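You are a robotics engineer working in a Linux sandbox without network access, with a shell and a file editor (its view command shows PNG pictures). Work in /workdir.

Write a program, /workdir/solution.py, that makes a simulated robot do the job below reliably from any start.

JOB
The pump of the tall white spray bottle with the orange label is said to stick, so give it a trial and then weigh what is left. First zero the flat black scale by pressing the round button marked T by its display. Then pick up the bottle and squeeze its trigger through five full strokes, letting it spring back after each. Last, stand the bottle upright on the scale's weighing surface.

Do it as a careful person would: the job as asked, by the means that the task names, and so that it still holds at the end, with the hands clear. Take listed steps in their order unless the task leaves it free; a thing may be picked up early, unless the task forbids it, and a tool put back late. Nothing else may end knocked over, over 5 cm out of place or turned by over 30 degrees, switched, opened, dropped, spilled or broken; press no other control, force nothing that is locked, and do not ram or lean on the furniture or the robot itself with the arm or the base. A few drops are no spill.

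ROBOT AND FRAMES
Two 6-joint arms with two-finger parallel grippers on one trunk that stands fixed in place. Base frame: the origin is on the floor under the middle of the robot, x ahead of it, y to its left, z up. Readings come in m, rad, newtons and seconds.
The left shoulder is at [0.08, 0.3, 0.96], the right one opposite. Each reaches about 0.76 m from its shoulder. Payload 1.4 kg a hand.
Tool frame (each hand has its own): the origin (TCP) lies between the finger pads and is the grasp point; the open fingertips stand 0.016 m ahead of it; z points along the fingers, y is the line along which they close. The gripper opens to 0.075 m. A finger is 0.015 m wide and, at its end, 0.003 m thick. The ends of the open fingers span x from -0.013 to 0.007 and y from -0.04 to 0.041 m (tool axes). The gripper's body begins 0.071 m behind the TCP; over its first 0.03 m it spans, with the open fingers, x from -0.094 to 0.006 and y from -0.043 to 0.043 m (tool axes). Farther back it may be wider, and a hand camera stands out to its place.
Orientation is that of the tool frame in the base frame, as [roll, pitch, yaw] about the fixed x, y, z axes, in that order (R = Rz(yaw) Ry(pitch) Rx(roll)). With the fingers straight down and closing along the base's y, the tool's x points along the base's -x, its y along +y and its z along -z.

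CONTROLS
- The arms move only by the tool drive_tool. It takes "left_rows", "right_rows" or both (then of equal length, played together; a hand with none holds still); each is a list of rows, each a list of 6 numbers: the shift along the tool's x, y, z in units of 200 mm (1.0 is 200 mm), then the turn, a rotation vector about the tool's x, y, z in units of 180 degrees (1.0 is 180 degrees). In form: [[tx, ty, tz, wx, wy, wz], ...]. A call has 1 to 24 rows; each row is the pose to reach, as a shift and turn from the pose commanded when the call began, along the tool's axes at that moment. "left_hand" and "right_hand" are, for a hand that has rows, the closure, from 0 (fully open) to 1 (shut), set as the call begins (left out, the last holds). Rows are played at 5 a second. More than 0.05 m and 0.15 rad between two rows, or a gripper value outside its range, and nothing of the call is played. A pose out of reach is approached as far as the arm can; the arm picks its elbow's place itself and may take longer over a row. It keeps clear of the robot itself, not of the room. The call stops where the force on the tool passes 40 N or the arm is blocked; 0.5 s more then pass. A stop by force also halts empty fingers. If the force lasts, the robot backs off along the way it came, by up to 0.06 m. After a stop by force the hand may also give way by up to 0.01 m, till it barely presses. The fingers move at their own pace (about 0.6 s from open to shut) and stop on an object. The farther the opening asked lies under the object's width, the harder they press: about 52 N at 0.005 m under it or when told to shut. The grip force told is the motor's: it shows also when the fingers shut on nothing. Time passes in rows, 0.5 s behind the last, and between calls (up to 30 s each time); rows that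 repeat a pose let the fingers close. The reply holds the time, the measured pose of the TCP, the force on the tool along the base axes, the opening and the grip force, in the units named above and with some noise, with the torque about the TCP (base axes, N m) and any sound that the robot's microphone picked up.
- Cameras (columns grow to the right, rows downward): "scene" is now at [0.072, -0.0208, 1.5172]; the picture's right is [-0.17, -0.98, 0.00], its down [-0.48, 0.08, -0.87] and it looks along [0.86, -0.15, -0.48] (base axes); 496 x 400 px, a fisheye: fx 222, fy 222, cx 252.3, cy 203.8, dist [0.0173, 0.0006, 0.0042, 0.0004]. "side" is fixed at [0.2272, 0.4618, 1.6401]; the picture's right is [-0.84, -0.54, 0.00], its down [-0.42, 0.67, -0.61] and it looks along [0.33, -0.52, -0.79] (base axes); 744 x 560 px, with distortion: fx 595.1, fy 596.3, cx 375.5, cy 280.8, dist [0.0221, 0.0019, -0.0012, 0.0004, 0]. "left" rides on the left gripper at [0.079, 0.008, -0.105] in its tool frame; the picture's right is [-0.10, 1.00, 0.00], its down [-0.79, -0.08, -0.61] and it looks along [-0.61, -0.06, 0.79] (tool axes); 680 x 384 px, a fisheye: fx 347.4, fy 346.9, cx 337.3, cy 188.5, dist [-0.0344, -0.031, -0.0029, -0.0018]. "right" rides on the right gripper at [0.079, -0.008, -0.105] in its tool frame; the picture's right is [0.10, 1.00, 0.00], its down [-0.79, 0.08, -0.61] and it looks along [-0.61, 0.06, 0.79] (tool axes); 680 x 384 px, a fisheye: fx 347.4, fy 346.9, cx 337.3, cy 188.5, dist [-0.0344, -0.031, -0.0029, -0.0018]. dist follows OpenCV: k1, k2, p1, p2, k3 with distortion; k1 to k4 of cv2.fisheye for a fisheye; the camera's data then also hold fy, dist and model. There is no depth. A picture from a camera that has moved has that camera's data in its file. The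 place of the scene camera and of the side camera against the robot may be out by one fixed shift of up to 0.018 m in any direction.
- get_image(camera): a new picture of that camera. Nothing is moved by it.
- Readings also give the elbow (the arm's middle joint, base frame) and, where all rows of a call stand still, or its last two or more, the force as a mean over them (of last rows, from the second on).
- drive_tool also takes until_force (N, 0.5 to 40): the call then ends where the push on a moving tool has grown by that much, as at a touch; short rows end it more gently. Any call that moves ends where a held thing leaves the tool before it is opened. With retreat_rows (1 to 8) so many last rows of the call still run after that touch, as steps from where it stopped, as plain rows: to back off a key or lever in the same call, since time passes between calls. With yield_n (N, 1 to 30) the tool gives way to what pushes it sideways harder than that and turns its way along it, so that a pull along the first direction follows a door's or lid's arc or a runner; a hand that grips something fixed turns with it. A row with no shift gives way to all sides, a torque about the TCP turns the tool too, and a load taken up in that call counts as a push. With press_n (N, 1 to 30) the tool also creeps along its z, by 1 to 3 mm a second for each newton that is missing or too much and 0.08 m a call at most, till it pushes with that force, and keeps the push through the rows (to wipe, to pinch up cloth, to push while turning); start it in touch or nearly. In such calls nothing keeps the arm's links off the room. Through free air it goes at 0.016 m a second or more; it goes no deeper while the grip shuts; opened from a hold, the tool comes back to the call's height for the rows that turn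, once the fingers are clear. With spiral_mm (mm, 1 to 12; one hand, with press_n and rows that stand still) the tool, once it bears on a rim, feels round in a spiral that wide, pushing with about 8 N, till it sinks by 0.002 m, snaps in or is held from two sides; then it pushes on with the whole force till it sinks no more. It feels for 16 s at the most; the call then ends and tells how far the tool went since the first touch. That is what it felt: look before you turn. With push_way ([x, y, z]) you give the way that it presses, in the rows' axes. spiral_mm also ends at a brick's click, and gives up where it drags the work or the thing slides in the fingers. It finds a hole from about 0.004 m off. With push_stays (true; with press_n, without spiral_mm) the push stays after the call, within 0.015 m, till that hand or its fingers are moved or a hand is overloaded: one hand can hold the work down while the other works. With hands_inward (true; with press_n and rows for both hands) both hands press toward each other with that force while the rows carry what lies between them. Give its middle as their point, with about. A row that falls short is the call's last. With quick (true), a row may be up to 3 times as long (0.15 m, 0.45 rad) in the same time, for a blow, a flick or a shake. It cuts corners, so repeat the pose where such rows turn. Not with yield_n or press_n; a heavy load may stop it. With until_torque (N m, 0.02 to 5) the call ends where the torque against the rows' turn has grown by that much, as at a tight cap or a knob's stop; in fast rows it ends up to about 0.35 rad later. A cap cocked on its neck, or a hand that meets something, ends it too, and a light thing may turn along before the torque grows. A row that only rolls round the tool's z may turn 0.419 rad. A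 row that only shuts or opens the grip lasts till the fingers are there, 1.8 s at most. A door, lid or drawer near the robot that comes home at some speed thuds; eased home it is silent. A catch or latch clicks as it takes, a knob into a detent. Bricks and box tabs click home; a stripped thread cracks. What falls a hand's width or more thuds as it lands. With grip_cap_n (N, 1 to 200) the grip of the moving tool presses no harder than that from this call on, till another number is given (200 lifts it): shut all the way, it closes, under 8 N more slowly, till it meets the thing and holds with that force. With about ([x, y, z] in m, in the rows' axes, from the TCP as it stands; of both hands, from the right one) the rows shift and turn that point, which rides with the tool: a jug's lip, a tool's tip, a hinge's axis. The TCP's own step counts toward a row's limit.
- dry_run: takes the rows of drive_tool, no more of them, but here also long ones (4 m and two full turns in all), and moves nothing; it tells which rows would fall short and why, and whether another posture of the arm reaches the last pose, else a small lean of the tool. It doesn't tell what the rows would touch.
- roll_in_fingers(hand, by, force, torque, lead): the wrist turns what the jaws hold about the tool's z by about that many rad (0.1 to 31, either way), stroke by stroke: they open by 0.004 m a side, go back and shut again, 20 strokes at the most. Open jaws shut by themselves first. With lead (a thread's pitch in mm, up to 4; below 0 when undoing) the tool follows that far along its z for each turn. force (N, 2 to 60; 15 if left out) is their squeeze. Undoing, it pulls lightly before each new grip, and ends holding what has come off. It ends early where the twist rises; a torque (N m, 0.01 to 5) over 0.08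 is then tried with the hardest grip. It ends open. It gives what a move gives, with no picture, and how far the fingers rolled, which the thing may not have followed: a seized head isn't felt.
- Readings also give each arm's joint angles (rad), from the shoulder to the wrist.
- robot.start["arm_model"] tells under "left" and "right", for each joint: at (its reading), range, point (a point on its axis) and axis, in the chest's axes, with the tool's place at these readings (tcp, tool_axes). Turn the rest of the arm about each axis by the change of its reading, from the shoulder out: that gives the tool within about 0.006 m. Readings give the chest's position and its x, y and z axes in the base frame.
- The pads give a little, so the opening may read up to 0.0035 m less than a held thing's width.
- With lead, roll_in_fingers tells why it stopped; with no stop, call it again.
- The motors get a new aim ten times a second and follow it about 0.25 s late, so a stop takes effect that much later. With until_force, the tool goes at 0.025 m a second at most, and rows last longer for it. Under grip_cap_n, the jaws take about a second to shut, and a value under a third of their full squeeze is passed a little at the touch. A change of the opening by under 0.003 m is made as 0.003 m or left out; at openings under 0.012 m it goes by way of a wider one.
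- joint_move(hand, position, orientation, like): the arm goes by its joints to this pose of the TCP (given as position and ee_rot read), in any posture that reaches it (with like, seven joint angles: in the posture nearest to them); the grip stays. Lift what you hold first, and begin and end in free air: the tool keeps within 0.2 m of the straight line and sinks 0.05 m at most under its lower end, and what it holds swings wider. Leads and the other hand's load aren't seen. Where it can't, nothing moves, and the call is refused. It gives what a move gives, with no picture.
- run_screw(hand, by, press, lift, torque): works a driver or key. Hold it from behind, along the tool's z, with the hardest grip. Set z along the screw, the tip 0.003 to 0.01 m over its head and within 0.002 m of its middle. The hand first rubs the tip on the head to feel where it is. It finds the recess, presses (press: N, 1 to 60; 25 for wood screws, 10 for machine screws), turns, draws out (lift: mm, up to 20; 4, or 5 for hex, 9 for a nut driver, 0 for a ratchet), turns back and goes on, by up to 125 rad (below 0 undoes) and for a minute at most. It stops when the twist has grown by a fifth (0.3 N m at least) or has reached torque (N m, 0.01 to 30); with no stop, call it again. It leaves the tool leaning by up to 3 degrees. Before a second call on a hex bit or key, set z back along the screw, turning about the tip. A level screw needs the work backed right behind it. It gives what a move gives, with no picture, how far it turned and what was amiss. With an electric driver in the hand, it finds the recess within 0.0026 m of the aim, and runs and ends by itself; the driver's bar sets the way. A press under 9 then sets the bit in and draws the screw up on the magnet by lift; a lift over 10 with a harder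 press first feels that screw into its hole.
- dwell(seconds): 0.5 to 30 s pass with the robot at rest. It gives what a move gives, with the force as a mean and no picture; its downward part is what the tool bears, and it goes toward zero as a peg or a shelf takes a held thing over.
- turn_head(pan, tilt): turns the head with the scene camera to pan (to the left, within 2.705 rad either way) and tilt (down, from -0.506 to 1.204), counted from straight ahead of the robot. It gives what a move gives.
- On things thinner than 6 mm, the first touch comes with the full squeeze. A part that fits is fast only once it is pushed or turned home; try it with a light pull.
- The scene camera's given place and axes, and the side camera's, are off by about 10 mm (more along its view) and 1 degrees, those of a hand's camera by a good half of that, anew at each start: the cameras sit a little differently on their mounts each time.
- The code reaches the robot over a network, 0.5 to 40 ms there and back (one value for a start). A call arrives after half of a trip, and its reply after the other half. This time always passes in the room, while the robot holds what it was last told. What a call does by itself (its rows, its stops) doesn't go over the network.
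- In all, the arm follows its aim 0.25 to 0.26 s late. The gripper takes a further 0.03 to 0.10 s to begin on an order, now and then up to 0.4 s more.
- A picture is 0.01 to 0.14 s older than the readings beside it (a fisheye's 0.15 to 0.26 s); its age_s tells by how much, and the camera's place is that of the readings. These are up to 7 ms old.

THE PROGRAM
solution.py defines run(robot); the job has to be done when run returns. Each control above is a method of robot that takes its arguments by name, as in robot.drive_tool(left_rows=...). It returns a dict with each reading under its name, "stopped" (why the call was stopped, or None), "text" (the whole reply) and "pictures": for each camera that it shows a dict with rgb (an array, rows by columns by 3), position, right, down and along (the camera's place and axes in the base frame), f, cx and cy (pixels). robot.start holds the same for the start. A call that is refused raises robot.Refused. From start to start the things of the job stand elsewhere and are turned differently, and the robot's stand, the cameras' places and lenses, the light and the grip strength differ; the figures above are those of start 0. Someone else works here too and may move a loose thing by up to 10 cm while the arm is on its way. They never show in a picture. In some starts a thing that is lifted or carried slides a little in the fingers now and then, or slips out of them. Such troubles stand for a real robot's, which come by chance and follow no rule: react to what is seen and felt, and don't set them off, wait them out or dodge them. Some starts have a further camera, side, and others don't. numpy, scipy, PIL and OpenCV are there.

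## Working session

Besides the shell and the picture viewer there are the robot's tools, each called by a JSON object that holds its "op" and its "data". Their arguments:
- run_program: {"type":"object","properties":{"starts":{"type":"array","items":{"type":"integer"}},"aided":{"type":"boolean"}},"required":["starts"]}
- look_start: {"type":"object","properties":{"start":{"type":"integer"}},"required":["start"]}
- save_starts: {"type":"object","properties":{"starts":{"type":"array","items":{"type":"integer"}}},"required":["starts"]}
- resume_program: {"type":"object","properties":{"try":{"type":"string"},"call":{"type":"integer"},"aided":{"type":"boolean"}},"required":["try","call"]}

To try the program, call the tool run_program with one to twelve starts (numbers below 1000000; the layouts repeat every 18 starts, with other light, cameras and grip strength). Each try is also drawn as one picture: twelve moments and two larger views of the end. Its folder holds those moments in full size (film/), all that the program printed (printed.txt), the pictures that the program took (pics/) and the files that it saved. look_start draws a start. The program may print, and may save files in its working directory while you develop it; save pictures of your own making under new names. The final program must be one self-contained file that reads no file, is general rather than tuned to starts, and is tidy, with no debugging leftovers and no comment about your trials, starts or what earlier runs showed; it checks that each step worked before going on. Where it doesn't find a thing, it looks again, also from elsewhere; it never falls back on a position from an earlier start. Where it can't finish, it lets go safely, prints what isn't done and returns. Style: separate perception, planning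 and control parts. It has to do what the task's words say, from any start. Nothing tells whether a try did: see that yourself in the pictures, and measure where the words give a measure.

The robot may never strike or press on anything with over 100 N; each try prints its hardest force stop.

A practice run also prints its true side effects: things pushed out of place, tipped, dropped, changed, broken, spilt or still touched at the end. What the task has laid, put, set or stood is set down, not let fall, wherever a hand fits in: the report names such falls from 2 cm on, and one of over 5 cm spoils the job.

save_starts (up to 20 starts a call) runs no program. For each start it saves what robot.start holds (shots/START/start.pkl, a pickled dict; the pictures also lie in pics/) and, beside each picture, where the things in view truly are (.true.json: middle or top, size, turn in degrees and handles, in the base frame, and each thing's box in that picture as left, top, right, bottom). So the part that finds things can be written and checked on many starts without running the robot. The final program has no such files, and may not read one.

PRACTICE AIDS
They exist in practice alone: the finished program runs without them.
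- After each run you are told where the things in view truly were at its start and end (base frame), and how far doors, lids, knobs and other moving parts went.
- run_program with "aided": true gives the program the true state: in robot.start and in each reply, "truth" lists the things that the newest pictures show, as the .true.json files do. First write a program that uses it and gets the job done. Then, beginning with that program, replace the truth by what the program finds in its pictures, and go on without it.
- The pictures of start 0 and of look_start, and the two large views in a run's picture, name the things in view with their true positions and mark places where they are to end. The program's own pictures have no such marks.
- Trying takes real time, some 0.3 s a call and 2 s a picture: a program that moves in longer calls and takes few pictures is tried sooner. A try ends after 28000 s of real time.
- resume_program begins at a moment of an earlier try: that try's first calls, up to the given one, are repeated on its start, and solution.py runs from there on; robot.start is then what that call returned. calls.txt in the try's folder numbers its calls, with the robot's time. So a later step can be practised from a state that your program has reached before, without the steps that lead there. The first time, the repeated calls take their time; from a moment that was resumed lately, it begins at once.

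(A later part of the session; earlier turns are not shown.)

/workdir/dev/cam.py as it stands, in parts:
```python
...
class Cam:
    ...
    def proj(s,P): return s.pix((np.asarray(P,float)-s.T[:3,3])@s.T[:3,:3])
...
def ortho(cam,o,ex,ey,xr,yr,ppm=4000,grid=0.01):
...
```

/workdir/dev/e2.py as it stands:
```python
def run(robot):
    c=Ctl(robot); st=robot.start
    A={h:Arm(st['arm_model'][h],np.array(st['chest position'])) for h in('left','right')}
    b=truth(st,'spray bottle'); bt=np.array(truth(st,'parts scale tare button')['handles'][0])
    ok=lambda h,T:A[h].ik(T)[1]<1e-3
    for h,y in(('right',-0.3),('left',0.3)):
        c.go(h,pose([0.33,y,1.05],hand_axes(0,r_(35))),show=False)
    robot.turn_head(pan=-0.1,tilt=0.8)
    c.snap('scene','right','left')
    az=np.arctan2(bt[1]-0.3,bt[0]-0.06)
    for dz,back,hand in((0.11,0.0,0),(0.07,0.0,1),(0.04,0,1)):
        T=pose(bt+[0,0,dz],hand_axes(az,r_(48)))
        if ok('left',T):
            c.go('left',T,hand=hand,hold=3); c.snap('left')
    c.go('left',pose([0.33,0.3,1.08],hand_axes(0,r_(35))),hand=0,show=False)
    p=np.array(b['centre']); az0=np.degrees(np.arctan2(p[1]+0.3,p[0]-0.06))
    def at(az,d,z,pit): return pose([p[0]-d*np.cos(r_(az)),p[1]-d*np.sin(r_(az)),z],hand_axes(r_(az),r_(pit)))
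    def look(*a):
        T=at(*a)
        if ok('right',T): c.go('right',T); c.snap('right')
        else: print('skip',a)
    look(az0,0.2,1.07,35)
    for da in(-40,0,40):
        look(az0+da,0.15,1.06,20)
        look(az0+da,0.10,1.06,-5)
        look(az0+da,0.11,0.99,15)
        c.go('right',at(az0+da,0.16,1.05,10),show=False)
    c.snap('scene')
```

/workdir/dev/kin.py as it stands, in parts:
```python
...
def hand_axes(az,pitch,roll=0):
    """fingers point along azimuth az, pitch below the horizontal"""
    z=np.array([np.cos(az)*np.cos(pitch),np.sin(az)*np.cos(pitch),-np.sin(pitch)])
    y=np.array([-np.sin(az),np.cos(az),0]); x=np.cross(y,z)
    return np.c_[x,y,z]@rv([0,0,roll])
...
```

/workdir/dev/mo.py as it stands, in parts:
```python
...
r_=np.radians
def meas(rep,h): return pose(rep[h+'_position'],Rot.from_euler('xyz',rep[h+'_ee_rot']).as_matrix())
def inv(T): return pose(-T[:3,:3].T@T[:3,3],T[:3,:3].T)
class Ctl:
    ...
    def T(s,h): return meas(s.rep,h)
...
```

View /workdir/v/a.png

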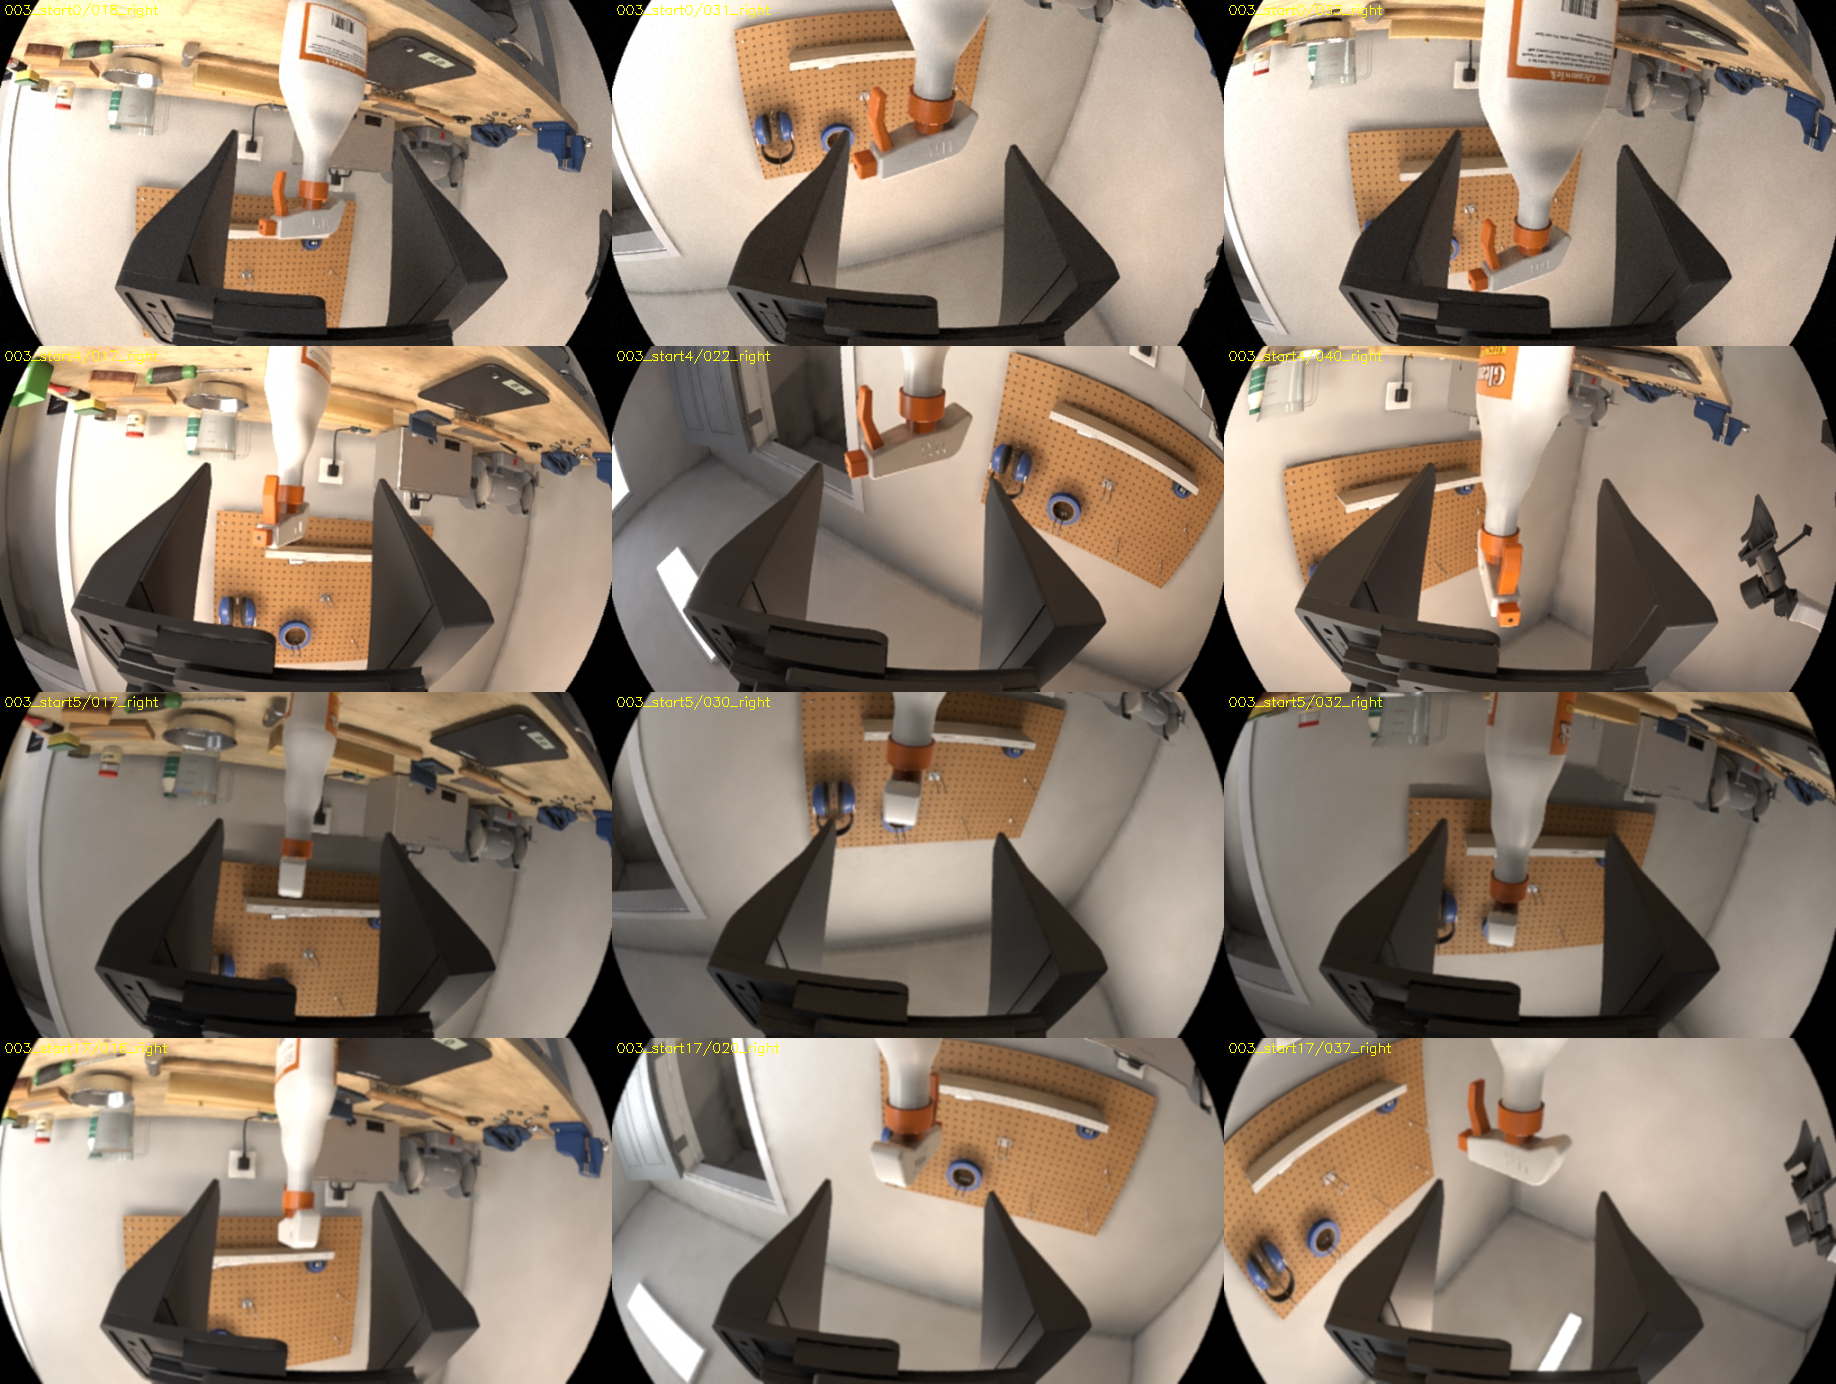

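```bash
cd /workdir
cat > dev/t3.py <<'E'
for f in('kin','mo','cam'): exec(open(f'dev/{f}.py').read())
np.set_printoptions(precision=4,suppress=True,linewidth=200)
L=pickle.load(open('runs/003_start4/log.pkl','rb'))
out=[]
d=pickle.load(open('shots/4/start.pkl','rb'))
for h in('left','right'):
    cam=Cam(d['pictures'][h]); print(inv(meas(d,h))@cam.T)
Tc=inv(meas(d,'right'))@Cam(d['pictures']['right']).T
cam=Cam(L[-2][1]['pictures']['right']); cam.rgb=(255*(cam.rgb/255.)**0.6).astype(np.uint8)
cam.T=Tc.copy()
tips=np.array([[0.0065,-0.039,0.016],[0.0065,0.039,0.016]]); print(cam.proj(tips))
g=cam.rgb.mean(2)
from scipy.optimize import least_squares
big=cv2.resize(cam.rgb[110:170,200:450],None,fx=6,fy=6,interpolation=cv2.INTER_CUBIC); 
obs=np.array([[229,130.],[424,149]])
def f(t):
    cam.T[:3,3]=Tc[:3,3]+t; return (cam.proj(tips)-obs).ravel()
r=least_squares(f,[0,0,0]); print(r.x,r.fun)
a=ortho(cam,[0.0065,0,0],[0,1,0],[0,0,1],(-0.08,0.08),(-0.1,0.03),5000)
b=ortho(cam,[0,0.0375,0],[-1,0,0],[0,0,1],(-0.02,0.08),(-0.1,0.03),5000)
c=ortho(cam,[0,-0.0375,0],[-1,0,0],[0,0,1],(-0.02,0.08),(-0.1,0.03),5000)
cv2.imwrite('v/a.png',np.hstack([a,b,c]))
E
python3 dev/t3.py
```

```text
[[-0.0986 -0.7878 -0.608   0.0783]
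 [ 0.9951 -0.0781 -0.0601  0.0081]
 [-0.0001 -0.611   0.7916 -0.105 ]
 [ 0.      0.      0.      1.    ]]
[[ 0.0965 -0.7886 -0.6073  0.0781]
 [ 0.9953  0.0757  0.0599 -0.0079]
 [-0.0012 -0.6103  0.7922 -0.1061]
 [ 0.      0.      0.      1.    ]]
[[245.0331 139.2144]
 [430.5536 154.5402]]
[-0.0058  0.0053  0.0048] [-0.0826  1.6831  0.1879 -1.7018]
```

View /workdir/v/a.png

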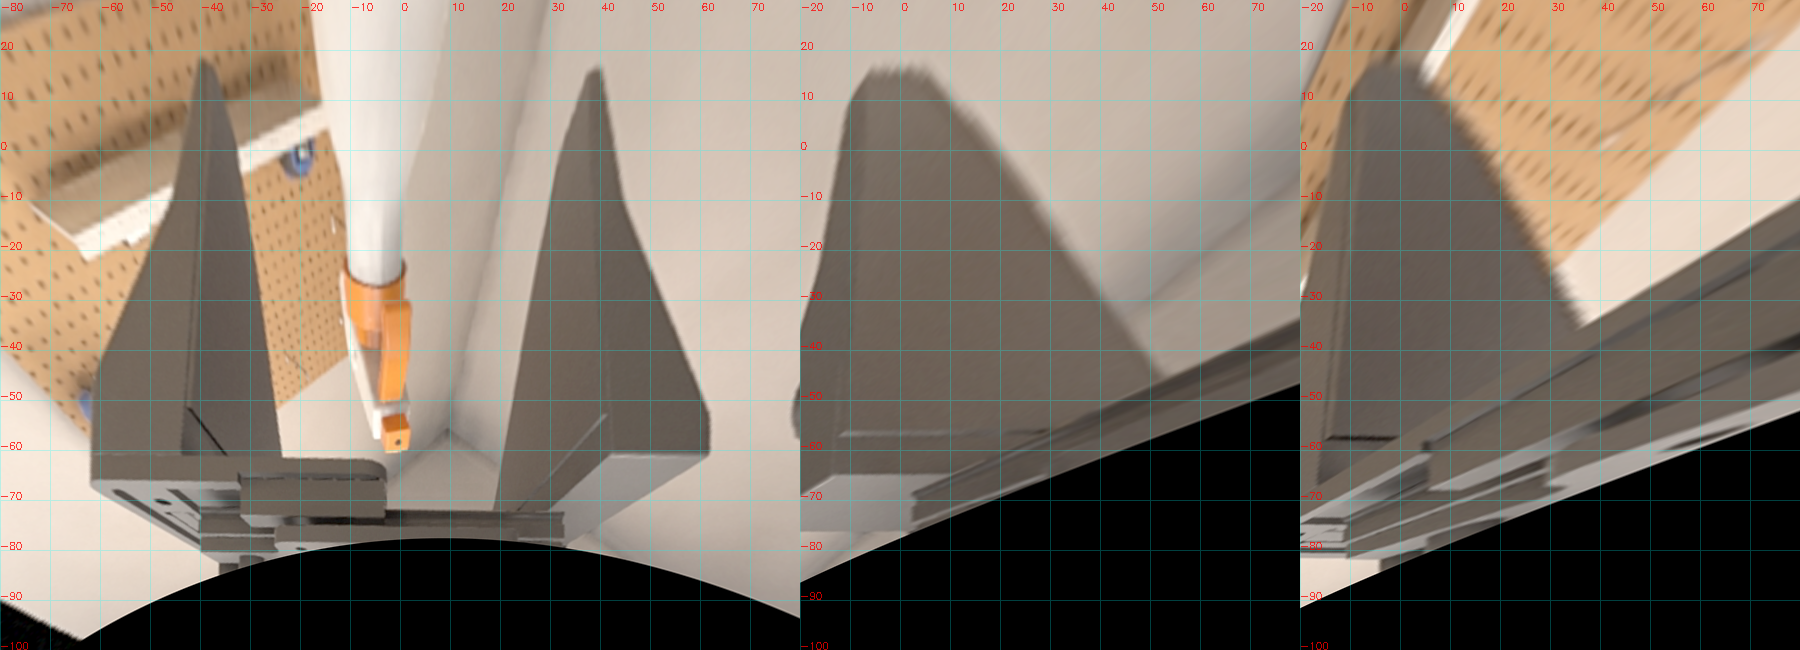

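```bash
cd /workdir; mkdir -p src; cat > src/a_geom.py <<'E'
import cv2
import numpy as np
from scipy.spatial.transform import Rotation

rad = np.radians
UP = np.array([0.0, 0.0, 1.0])


class Failure(Exception):
    """A step could not be done."""


# ======================================================================== geometry

def pose(position=(0, 0, 0), axes=np.eye(3)):
    T = np.eye(4)
    T[:3, :3], T[:3, 3] = axes, position
    return T


def inverse(T):
    return pose(-T[:3, :3].T @ T[:3, 3], T[:3, :3].T)


def apply(T, points):
    return np.asarray(points, float) @ T[:3, :3].T + T[:3, 3]


def turn(vector):
    return Rotation.from_rotvec(vector).as_matrix()


def turn_vector(axes):
    return Rotation.from_matrix(axes).as_rotvec()


def twist(T):
    """A pose as six numbers: shift, then rotation vector."""
    return np.r_[T[:3, 3], turn_vector(T[:3, :3])]


def untwist(d):
    return pose(d[:3], turn(d[3:]))


def shifted(T, shift):
    return pose(T[:3, 3] + shift, T[:3, :3])


def upright(position, heading):
    return pose(position, turn(UP * heading))


def heading_of(vector):
    return np.arctan2(vector[1], vector[0])


def wrap(angle):
    return (angle + np.pi) % (2 * np.pi) - np.pi


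def unit(v):
    return v / (np.linalg.norm(v, axis=-1, keepdims=True) + 1e-12)


def hand_axes(heading, pitch):
    """Tool axes with the fingers along a heading, pitched down, and closing level."""
    z = np.array([np.cos(heading) * np.cos(pitch), np.sin(heading) * np.cos(pitch), -np.sin(pitch)])
    y = np.array([-np.sin(heading), np.cos(heading), 0.0])
    return np.c_[np.cross(y, z), y, z]


E
cat > src/b_view.py <<'E'
# ======================================================================== perception: pictures and outline fitting

DARK, LIGHT, ORANGE, WHITE = 1, 2, 3, 4     # what lies on the inner side of an outline


class View:
    """A picture with its lens model; `pose` is the camera's place in the frame that is worked in."""

    def __init__(self, picture):
        self.focal = np.array([picture["f"], picture.get("fy", picture["f"])])
        self.centre = np.array([picture["cx"], picture["cy"]])
        self.dist = np.asarray(picture["dist"], float)
        axes = np.c_[picture["right"], picture["down"], picture["along"]]
        self.pose = pose(picture["position"], Rotation.from_matrix(axes).as_matrix())
        self.rgb = cv2.GaussianBlur(picture["rgb"].astype(np.float32), (0, 0), 0.7)
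        rows, columns = np.indices(self.rgb.shape[:2])
        self.free = (np.hypot(columns - self.centre[0], rows - self.centre[1])
                     < 0.485 * self.rgb.shape[1]).astype(np.float32)
        logs = np.log(self.rgb + 12)
        self.light = logs.mean(2)
        warmth = logs[..., 0] - (logs[..., 1] + logs[..., 2]) / 2
        bright = self.light > np.percentile(self.light[self.free > 0], 50)
        self.warmth = warmth - np.percentile(warmth[bright], 20)

    def project(self, points):
        """Pixels of points, through the fisheye lens."""
        local = (np.asarray(points, float) - self.pose[:3, 3]) @ self.pose[:3, :3]
        radius = np.hypot(local[..., 0], local[..., 1]) + 1e-12
        angle = np.arctan2(radius, local[..., 2])
        a2, k = np.minimum(angle, 1.3) ** 2, self.dist
        bent = angle * (1 + a2 * (k[0] + a2 * (k[1] + a2 * (k[2] + a2 * k[3]))))
        return local[..., :2] * (bent / radius)[..., None] * self.focal + self.centre

    def rays(self, pixels):
        flat = (np.asarray(pixels, float) - self.centre) / self.focal
        bent = np.linalg.norm(flat, axis=-1) + 1e-12
        angle, k = bent, self.dist
        for _ in range(10):
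            a2 = angle ** 2
            angle = bent / (1 + a2 * (k[0] + a2 * (k[1] + a2 * (k[2] + a2 * k[3]))))
        local = np.concatenate([flat * (np.sin(angle) / bent)[..., None], np.cos(angle)[..., None]], -1)
        return local @ self.pose[:3, :3].T

    def hide(self, points, margin=4):
        """Leave out the part of the picture that the hull of these points covers."""
        hull = cv2.convexHull(np.round(self.project(points)).astype(np.int32))
        cv2.fillConvexPoly(self.free, hull, 0)
        cv2.polylines(self.free, [hull], True, 0, 2 * margin)

    @staticmethod
    def sample(image, pixels):
        grid = np.asarray(pixels, np.float32).reshape(len(pixels), -1, 2)
        values = cv2.remap(image, grid, None, cv2.INTER_LINEAR, borderValue=0)
        return values.reshape(pixels.shape[:-1] + image.shape[2:])

    def edge_strength(self, pixels, normals, kinds, reach):
        """For steps of one pixel along each outward normal: how well an edge of that kind fits (0 to 1),
        and the plain contrast, whose peak gives the edge's exact place."""
        line = pixels[:, None] + np.arange(-reach - 2, reach + 3)[None, :, None] * normals[:, None]
        rgb, light, warmth, free = (self.sample(m, line) for m in (self.rgb, self.light, self.warmth, self.free))
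        contrast = np.linalg.norm(rgb[:, 3:-1] - rgb[:, 1:-3], axis=2)
        relative = contrast / (rgb[:, 2:-2].sum(2) / 1.7 + 30)
        brighter, inner, outer = light[:, 4:] - light[:, :-4], warmth[:, :-4], warmth[:, 4:]
        kinds = kinds[:, None]
        gate = np.select(
            [kinds == DARK, kinds == LIGHT, kinds == ORANGE],
            [ramp(brighter, 0.0, 0.25), ramp(-brighter, 0.0, 0.25),
             ramp(inner - outer, 0.0, 0.2) * ramp(inner, 0.25, 0.6)],
            ramp(-inner, -0.45, -0.25) * ramp(outer - inner, -0.2, -0.05))
        strength = gate * relative / (relative + 0.1) * (free[:, 2:-2] > 0.99)
        return strength, contrast


def ramp(x, low, high):
    return np.clip((x - low) / (high - low), 0, 1)


class Fit:
    """A thing's pose, how well its outline matches (0 to 1), and the matched length in pixels."""

    def __init__(self, T, match=0.0, support=0.0, spread=None):
        self.pose, self.match, self.support, self.spread = T, match, support, spread


def outline_in(view, model, T):
    """The part of a model's outline that shows: model points, pixels, picture normals, kinds, lengths."""
    points, normals, kinds, lengths = model.outline(apply(inverse(T), view.pose[:3, 3]))
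    placed = apply(T, points)
    pixels = view.project(placed)
    across = unit(view.project(placed + 1e-4 * normals @ T[:3, :3].T) - pixels)
    lengths = lengths * view.focal[0] / np.linalg.norm(placed - view.pose[:3, 3], axis=1)
    shows = view.sample(view.free, pixels) > 0.99 if len(points) else np.zeros(0, bool)
    return points[shows], pixels[shows], across[shows], kinds[shows], lengths[shows]


def nearest_edges(view, pixels, across, kinds, reach):
    """Offset in pixels and strength of the best edge near each outline point."""
    strength, contrast = view.edge_strength(pixels, across, kinds, reach + 1)
    offsets = np.arange(-reach, reach + 1)
    before, here, after = contrast[:, :-2], contrast[:, 1:-1], contrast[:, 2:]
    peaks = strength[:, 1:-1] * ((here >= before) & (here > after))
    pick = np.arange(len(pixels)), np.argmax(peaks * np.exp(-(offsets / (reach + 1.0)) ** 2), axis=1)
    bend = np.minimum(before[pick] - 2 * here[pick] + after[pick], -1e-6)
    return offsets[pick[1]] + np.clip((before[pick] - after[pick]) / (2 * bend), -0.5, 0.5), peaks[pick]


def fit_outline(views, model, start, sigma, prior=None, reaches=(8, 5, 3, 2, 2)):
    """Move a model from `start` onto the edges of some views. `sigma` (shift, turn; in the model's axes,
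    about its pivot) says how far it is likely to be from `prior`."""
    pivot = pose(model.pivot)
    prior = (start if prior is None else prior) @ pivot
    stiffness = np.diag(1 / np.asarray(sigma, float) ** 2)
    nudges = [untwist(1e-5 * d) for d in np.eye(6)]
    T = start @ pivot
    for reach in reaches:
        parts = []
        for view in views:
            points, pixels, across, kinds, lengths = outline_in(view, model, T @ inverse(pivot))
            if len(points):
                slopes = [np.sum((view.project(apply(T @ n, points - model.pivot)) - pixels) * across, 1) / 1e-5
                          for n in nudges]
                parts.append(np.c_[np.transpose(slopes), lengths,
                                   np.transpose(nearest_edges(view, pixels, across, kinds, reach))])
        if sum(map(len, parts)) < 12:
            return Fit(start)
        data = np.vstack(parts)
        J, (lengths, offsets, strength) = data[:, :6], data[:, 6:].T
        off_prior, step = twist(inverse(prior) @ T), np.zeros(6)
        for width in (0.8 * reach, 0.5 * reach, 0.35 * reach, 0.35 * reach):
            weights = 0.15 * lengths * strength / (1 + ((offsets - J @ step) / width) ** 2) ** 2
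            weights /= max(1.0, reach / 3) ** 2
            H = J.T @ (J * weights[:, None]) + stiffness
            step = np.linalg.solve(H, J.T @ (weights * offsets) - stiffness @ off_prior)
        T = T @ untwist(step)
    support = np.sum(lengths * strength * np.exp(-((offsets - J @ step) / 1.3) ** 2))
    return Fit(T @ inverse(pivot), support / lengths.sum(), support, np.sqrt(np.diag(np.linalg.inv(H))))


def slide_outline(view, model, T, reach):
    """Shift a model across the view, by up to `reach` pixels, to where its outline matches best."""
    points, pixels, across, kinds, lengths = outline_in(view, model, T)
    if len(points) < 12:
        return T
    span = int(1.42 * reach) + 2
    strength = view.edge_strength(pixels, across, kinds, span)[0]
    shifts = np.mgrid[-reach:reach + 1:2, -reach:reach + 1:2].reshape(2, -1).T
    index = np.round(across @ shifts.T).astype(int) + span
    best = shifts[np.argmax(lengths @ np.take_along_axis(strength, index, 1))]
    middle = apply(T, np.average(points, 0, lengths))
    eye = view.pose[:3, 3]
    return shifted(T, eye + view.rays(view.project(middle) + best) * np.linalg.norm(middle - eye) - middle)


def polyline(corners, spacing, closed=False):
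    """Evenly spread points along a line of corners, with their tangents and the length each stands for."""
    corners = np.asarray(corners, float)
    points, tangents, lengths = [], [], []
    for a, b in zip(corners if closed else corners[:-1], np.roll(corners, -1, 0)):
        length = np.linalg.norm(b - a)
        n = max(1, round(length / spacing))
        points += [a + (b - a) * (i + 0.5) / n for i in range(n)]
        tangents += [(b - a) / length] * n
        lengths += [length / n] * n
    return np.array(points), np.array(tangents), np.array(lengths)


class Lines:
    """Edges that are fixed on a thing, each with a way outward and the face it lies on."""

    def __init__(self):
        self.rows = np.zeros((0, 14))

    def add(self, corners, inside, kind, face=(0, 0, 0), closed=False, spacing=0.003, weight=1.0):
        points, tangents, lengths = polyline(corners, spacing, closed)
        face = face(points) if callable(face) else np.broadcast_to(face, points.shape)
        outward = points - (inside(points) if callable(inside) else inside)
        rows = np.c_[points, tangents, outward, face, np.full(len(points), kind), weight * lengths]
        self.rows = np.vstack([self.rows, rows])

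    def outline(self, eye):
        sight = unit(eye - self.rows[:, :3])
        face = self.rows[:, 9:12]
        shows = (np.sum(sight * face, 1) > 0.1) | ~face.any(1)
        rows, normals = self.rows[shows], np.cross(self.rows[:, 3:6], sight)[shows]
        size = np.linalg.norm(normals, axis=1)
        normals = unit(normals) * np.sign(np.sum(normals * rows[:, 6:9], 1))[:, None]
        return rows[:, :3], normals, rows[:, 12].astype(int), rows[:, 13] * size


E
cat > dev/util.py <<'E'
import pickle,glob,json,sys,time,os
import numpy as np, cv2
np.set_printoptions(precision=3,suppress=True,linewidth=200)
def meas(rep,h): return pose(rep[h+'_position'],Rotation.from_euler('xyz',rep[h+'_ee_rot']).as_matrix())
def ldpic(f):
    p=json.load(open(f[:-4]+'.json')); p['rgb']=cv2.imread(f)[...,::-1].copy(); return p
def start(s): return pickle.load(open(f'shots/{s}/start.pkl','rb'))
def things(s):
    th={}
    for f in glob.glob(f'shots/{s%18}/pics/*.true.json'):
        for t in json.load(open(f))['things']: th[t['name']]=t
    return th
def true_bottle(s):
    th=things(s); b=th['spray bottle']; return upright([*b['centre'][:2],0.86],rad(b['yaw']+180))
def overlay(view,model,T,z=2,box=None,txt='',flip=False):
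    im=cv2.resize(np.clip(view.rgb,0,255).astype(np.uint8)[...,::-1],None,fx=z,fy=z,interpolation=cv2.INTER_CUBIC)
    pts,px,ac,k,l=outline_in(view,model,T)
    col={1:(0,255,0),2:(255,0,255),3:(255,255,0),4:(0,200,0)}
    for p,kk in zip(px,k): cv2.circle(im,tuple(np.round(((p+.5)*z-.5)*8).astype(int)),8,col[kk],-1,cv2.LINE_AA,3)
    if box is not None:
        c=((px.max(0)+px.min(0))/2 if len(px) else np.array([340,190.]))*z
        im=cv2.getRectSubPix(im,box,(float(round(c[0])),float(round(c[1]))))
    if flip: im=im[::-1,::-1].copy()
    cv2.putText(im,txt,(3,13),0,0.42,(0,0,0),3); cv2.putText(im,txt,(3,13),0,0.42,(0,255,255),1)
    return im
def sheet(ims,cols,f='v/a.png'):
    ims=list(ims)
    while len(ims)%cols: ims.append(ims[0]*0)
    cv2.imwrite(f,np.vstack([np.hstack(ims[i:i+cols]) for i in range(0,len(ims),cols)]))
E
cat > dev/all.py <<'E'
import glob
for _f in sorted(glob.glob('src/[a-z]_*.py')): exec(compile(open(_f).read(),_f,'exec'))
exec(open('dev/util.py').read())
E
cat > dev/t4.py <<'E'
exec(open('dev/all.py').read())
from scipy.optimize import least_squares
class Fingers(Lines):
    def __init__(s,par,pivot,opening=0.075):
        super().__init__(); s.pivot=pivot
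        y0,y1,z1,y2,z2,x0,x1,x2=np.array(par)/1000
        for sg in(-1,1):
            h=opening/2
            outer=[[0.0065,sg*(h+y),z] for y,z in((y0,0.015),(y1,z1),(y2,z2))]
            s.add(outer,lambda p:p-[0,sg,0],DARK,spacing=0.0025) if 0 else None
            for a,b in zip(outer,outer[1:]):
                s.fixed(a,b,[0,sg,0],10)
            inner=[[x,sg*(h+y),z] for x,y,z in((x0,0,0.014),(x1,0.001,-0.012),(x2,0.002,-0.034))]
            for a,b in zip(inner,inner[1:]): s.fixed(a,b,[0,-sg,0],8)
            s.fixed([0.0065,sg*(h+0.0003),0.016],[0.0065,sg*(h+0.002),0.016],[0,0,1],2,4.)
    def fixed(s,a,b,out,n,w=1.):
        s.add([a,b],lambda p:p-np.array(out),DARK,spacing=np.linalg.norm(np.subtract(a,b))/n,weight=w)
par=np.array([2.7,7,-10,24,-52,-6,-25,-42.])
sig=[0.006]*3+[rad(0.7)]*3
V=[]
NOM={}
for h in('left','right'):
    NOM[h]=untwist(np.mean([twist(inverse(meas(start(s),h))@View(start(s)['pictures'][h]).pose) for s in range(18)],0)); print(twist(NOM[h]).round(5))
    for s in range(18): 
        v=View(start(s)['pictures'][h]); v.pose=NOM[h]; V.append((h,s,v))
    for f in glob.glob(f'runs/003*/pics/00[67]_{h}.png'):
        v=View(ldpic(f)); v.pose=NOM[h]; V.append((h,f[9:16],v))
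for it in range(6):
    fits=[]
    for i,(h,s,v) in enumerate(V):
        m=Fingers(par,NOM[h][:3,3])
        if it==0:
            c=[fit_outline([v],m,slide_outline(v,m,pose(v.pose[:3,2]*d),40),sig,np.eye(4),(12,8,5,3,2,2)) for d in(-0.008,0,0.008)]
            f=max(c,key=lambda f:f.match)
        else: f=fit_outline([v],m,old[i].pose,sig,np.eye(4),(3,2,2))
        fits.append(f)
    old=fits
    # joint linear update
    rows=[];Hs=np.zeros((8,8));g=np.zeros(8)
    for (h,s,v),f in zip(V,fits):
        if f.match<0.3: continue
        m=Fingers(par,NOM[h][:3,3]); P,N,K,Ln=m.outline(apply(inverse(f.pose),v.pose[:3,3]))
        px=v.project(apply(f.pose,P)); ac=unit(v.project(apply(f.pose,P+1e-4*N))-px)
        o,st=nearest_edges(v,px,ac,K,3); w=st/(1+(o/1.)**2)*0.5
        Jp=np.array([np.sum((v.project(apply(f.pose,Fingers(par+1e-2*e,0).rows[:,:3]))-px)*ac,1)/1e-2 for e in np.eye(8)]).T
        pv=pose(m.pivot); Jt=np.array([np.sum((v.project(apply(f.pose@pv@untwist(1e-5*e),P-m.pivot))-px)*ac,1)/1e-5 for e in np.eye(6)]).T
        S=np.diag(1/np.array(sig)**2); off=twist(inverse(pv)@f.pose@pv)
        A=Jt.T@(Jt*w[:,None])+S; B=Jt.T@(Jp*w[:,None]); b=Jt.T@(w*o)-S@off
        Hs+=Jp.T@(Jp*w[:,None])-B.T@np.linalg.solve(A,B); g+=Jp.T@(w*o)-B.T@np.linalg.solve(A,b)
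    par=par+np.linalg.solve(Hs+0.3*np.eye(8),g); print(par, np.mean([f.match for f in fits]))
D=np.array([twist(inverse(pose(NOM[h][:3,3]))@f.pose@pose(NOM[h][:3,3]))*np.r_[[1000]*3,[57.3]*3] for (h,s,v),f in zip(V,fits)])
print(D.mean(0),D.std(0))
for (h,s,v),f,d in zip(V,fits,D):
    if isinstance(s,str) or s in(0,3,4,5,9,17) or f.match<0.4: print(h,s,round(f.match,2),(f.pose[:3,3]*1000).round(1),d[3:].round(1))
sheet([overlay(v,Fingers(par,0),f.pose,2,(900,460)) for (h,s,v),f in list(zip(V,fits))[19::24]],2)
E
python3 dev/t4.py
```

```text
[ 0.079  0.008 -0.105 -0.496 -0.547  1.602]
[ 0.079 -0.008 -0.106 -0.533 -0.483  1.415]
[  2.284   7.27  -11.752  23.053 -50.42   -6.351 -28.84  -46.037] 0.57808121953836
[  2.601   7.418 -11.43   23.428 -49.817  -7.287 -30.419 -47.628] 0.6860798922251318
[  2.8     7.356 -10.767  23.599 -49.741  -7.91  -30.952 -48.522] 0.7208753332610914
[  2.796   7.313 -10.6    23.7   -50.017  -8.148 -31.178 -48.928] 0.7381085414303029
[  2.786   7.296 -10.562  23.828 -50.365  -8.238 -31.245 -49.1  ] 0.7376760097579399
[  2.784   7.292 -10.548  23.987 -50.756  -8.264 -31.257 -49.161] 0.7355609564088151
[-0.76   0.59  -0.478  0.17  -0.039  0.031] [4.616 3.631 5.165 0.237 0.289 0.256]
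left 0 0.71 [-3.   0.3 -2.4] [ 0.  -0.5  0.6]
left 3 0.67 [1.2 5.6 0.4] [ 0.2  0.1 -0.3]
left 4 0.69 [-0.8 -0.4  6.1] [ 0.5 -0.3 -0.3]
left 5 0.67 [ 0.7 -5.4  3.2] [ 0.  -0.3  0.4]
left 9 0.6 [ 1.4  2.  -6.7] [-0.1  0.1  0.2]
left 17 0.68 [ 5.5 -0.4 -8. ] [ 0.2 -0.1 -0.2]
left start5/ 0.75 [ 0.6 -5.4  3.3] [-0.  -0.3  0.4]
left start0/ 0.81 [-3.1  0.3 -2.4] [-0.  -0.4  0.5]
left start4/ 0.8 [-0.8 -0.4  6. ] [ 0.5 -0.3 -0.3]
left start17 0.81 [ 5.5 -0.4 -8.2] [ 0.2 -0.1 -0.1]
left start9/ 0.82 [ 1.4  2.  -6.8] [-0.1  0.2  0.1]
left start3/ 0.81 [1.2 5.6 0.3] [ 0.2  0.2 -0.4]
right 0 0.74 [ 0.1  6.9 -2.1] [0.5 0.2 0.2]
right 3 0.74 [-0.4 -2.2  1.2] [ 0.5  0.1 -0.1]
right 4 0.77 [ 7.  -5.4 -4.1] [-0.3 -0.2  0.5]
right 5 0.72 [ 1.5 -0.1 -2.1] [-0.  -0.1 -0.1]
right 9 0.69 [-9.6  3.9  7.7] [ 0.2 -0.  -0.2]
right 17 0.73 [-6.6 -2.3 -1.5] [ 0.4 -0.4 -0.1]
right start5/ 0.8 [ 1.4 -0.  -2.1] [-0.  -0.1 -0.1]
right start0/ 0.83 [ 0.1  6.9 -2.2] [0.5 0.2 0.2]
right start4/ 0.79 [ 7.  -5.4 -4.2] [-0.3 -0.2  0.5]
right start17 0.77 [-6.6 -2.3 -1.9] [ 0.3 -0.4 -0. ]
right start9/ 0.8 [-9.6  3.9  7.4] [ 0.3 -0.  -0.1]
right start3/ 0.78 [-0.3 -2.2  0.9] [ 0.5  0.1 -0.1]
```

View /workdir/v/a.png

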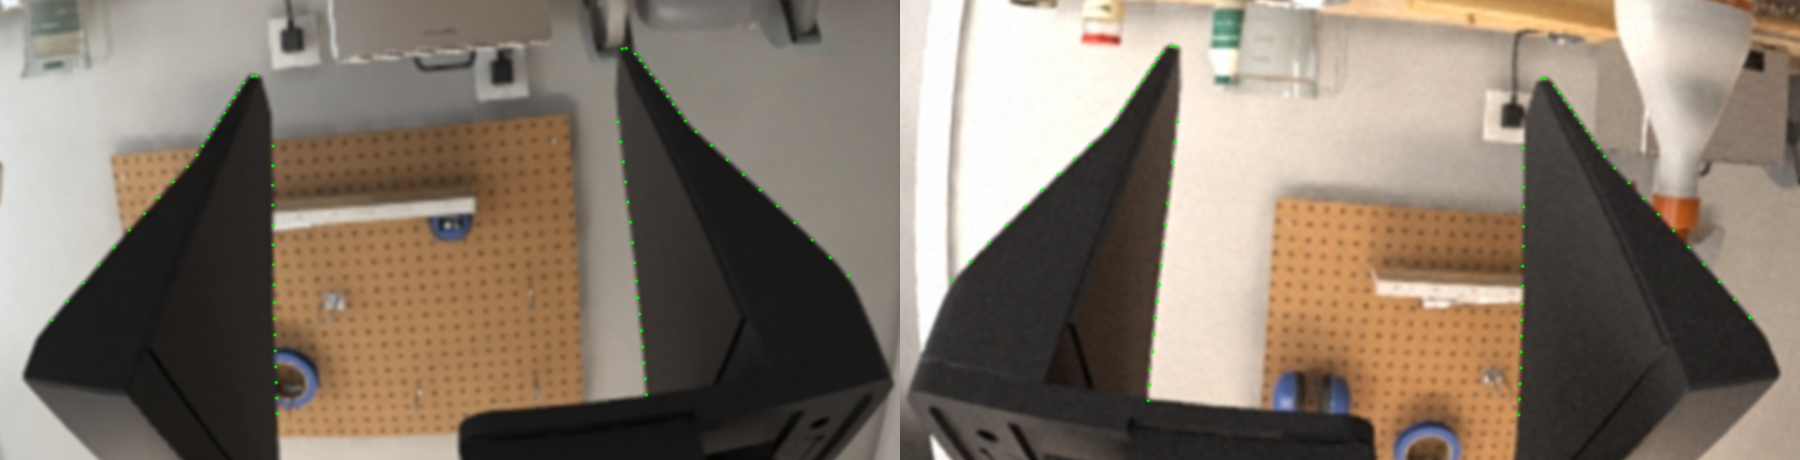

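```bash
cd /workdir; cat > dev/t5.py <<'E'
for f in('kin','mo','cam'): exec(open(f'dev/{f}.py').read())
import json
def ldpic(f):
    p=json.load(open(f[:-4]+'.json')); p['rgb']=cv2.imread(f)[...,::-1].copy(); return p
c=Cam(ldpic('shots/6/pics/000_side.png')); c.rgb=(255*(c.rgb/255.)**0.6).astype(np.uint8)
a=ortho(c,[0.615,0.05,0.878],[0,-1,0],[1,0,0],(-0.11,0.11),(-0.14,0.14),2800)
yaw=r_(151); n=-np.array([np.cos(yaw),np.sin(yaw),0])
c=Cam(ldpic('runs/003_start4/pics/009_left.png'))
yaw=r_(33); n=-np.array([np.cos(yaw),np.sin(yaw),0])
b=ortho(c,[0.566,-0.223,0.86],n,[0,0,1],(-0.09,0.09),(-0.01,0.27),2800)
c=Cam(ldpic('runs/002_start2/pics/036_right.png'))
yaw=r_(-24+90); n=-np.array([np.cos(yaw),np.sin(yaw),0])
d=ortho(c,[0.611,-0.135,0.86],n,[0,0,1],(-0.06,0.06),(0.01,0.29),2800)
H=min(len(a),len(b),len(d))
cv2.imwrite('v/a.png',np.hstack([a[:H],b[:H],d[:H]]))
E
python3 dev/t5.py
```

```text
(no output)
```

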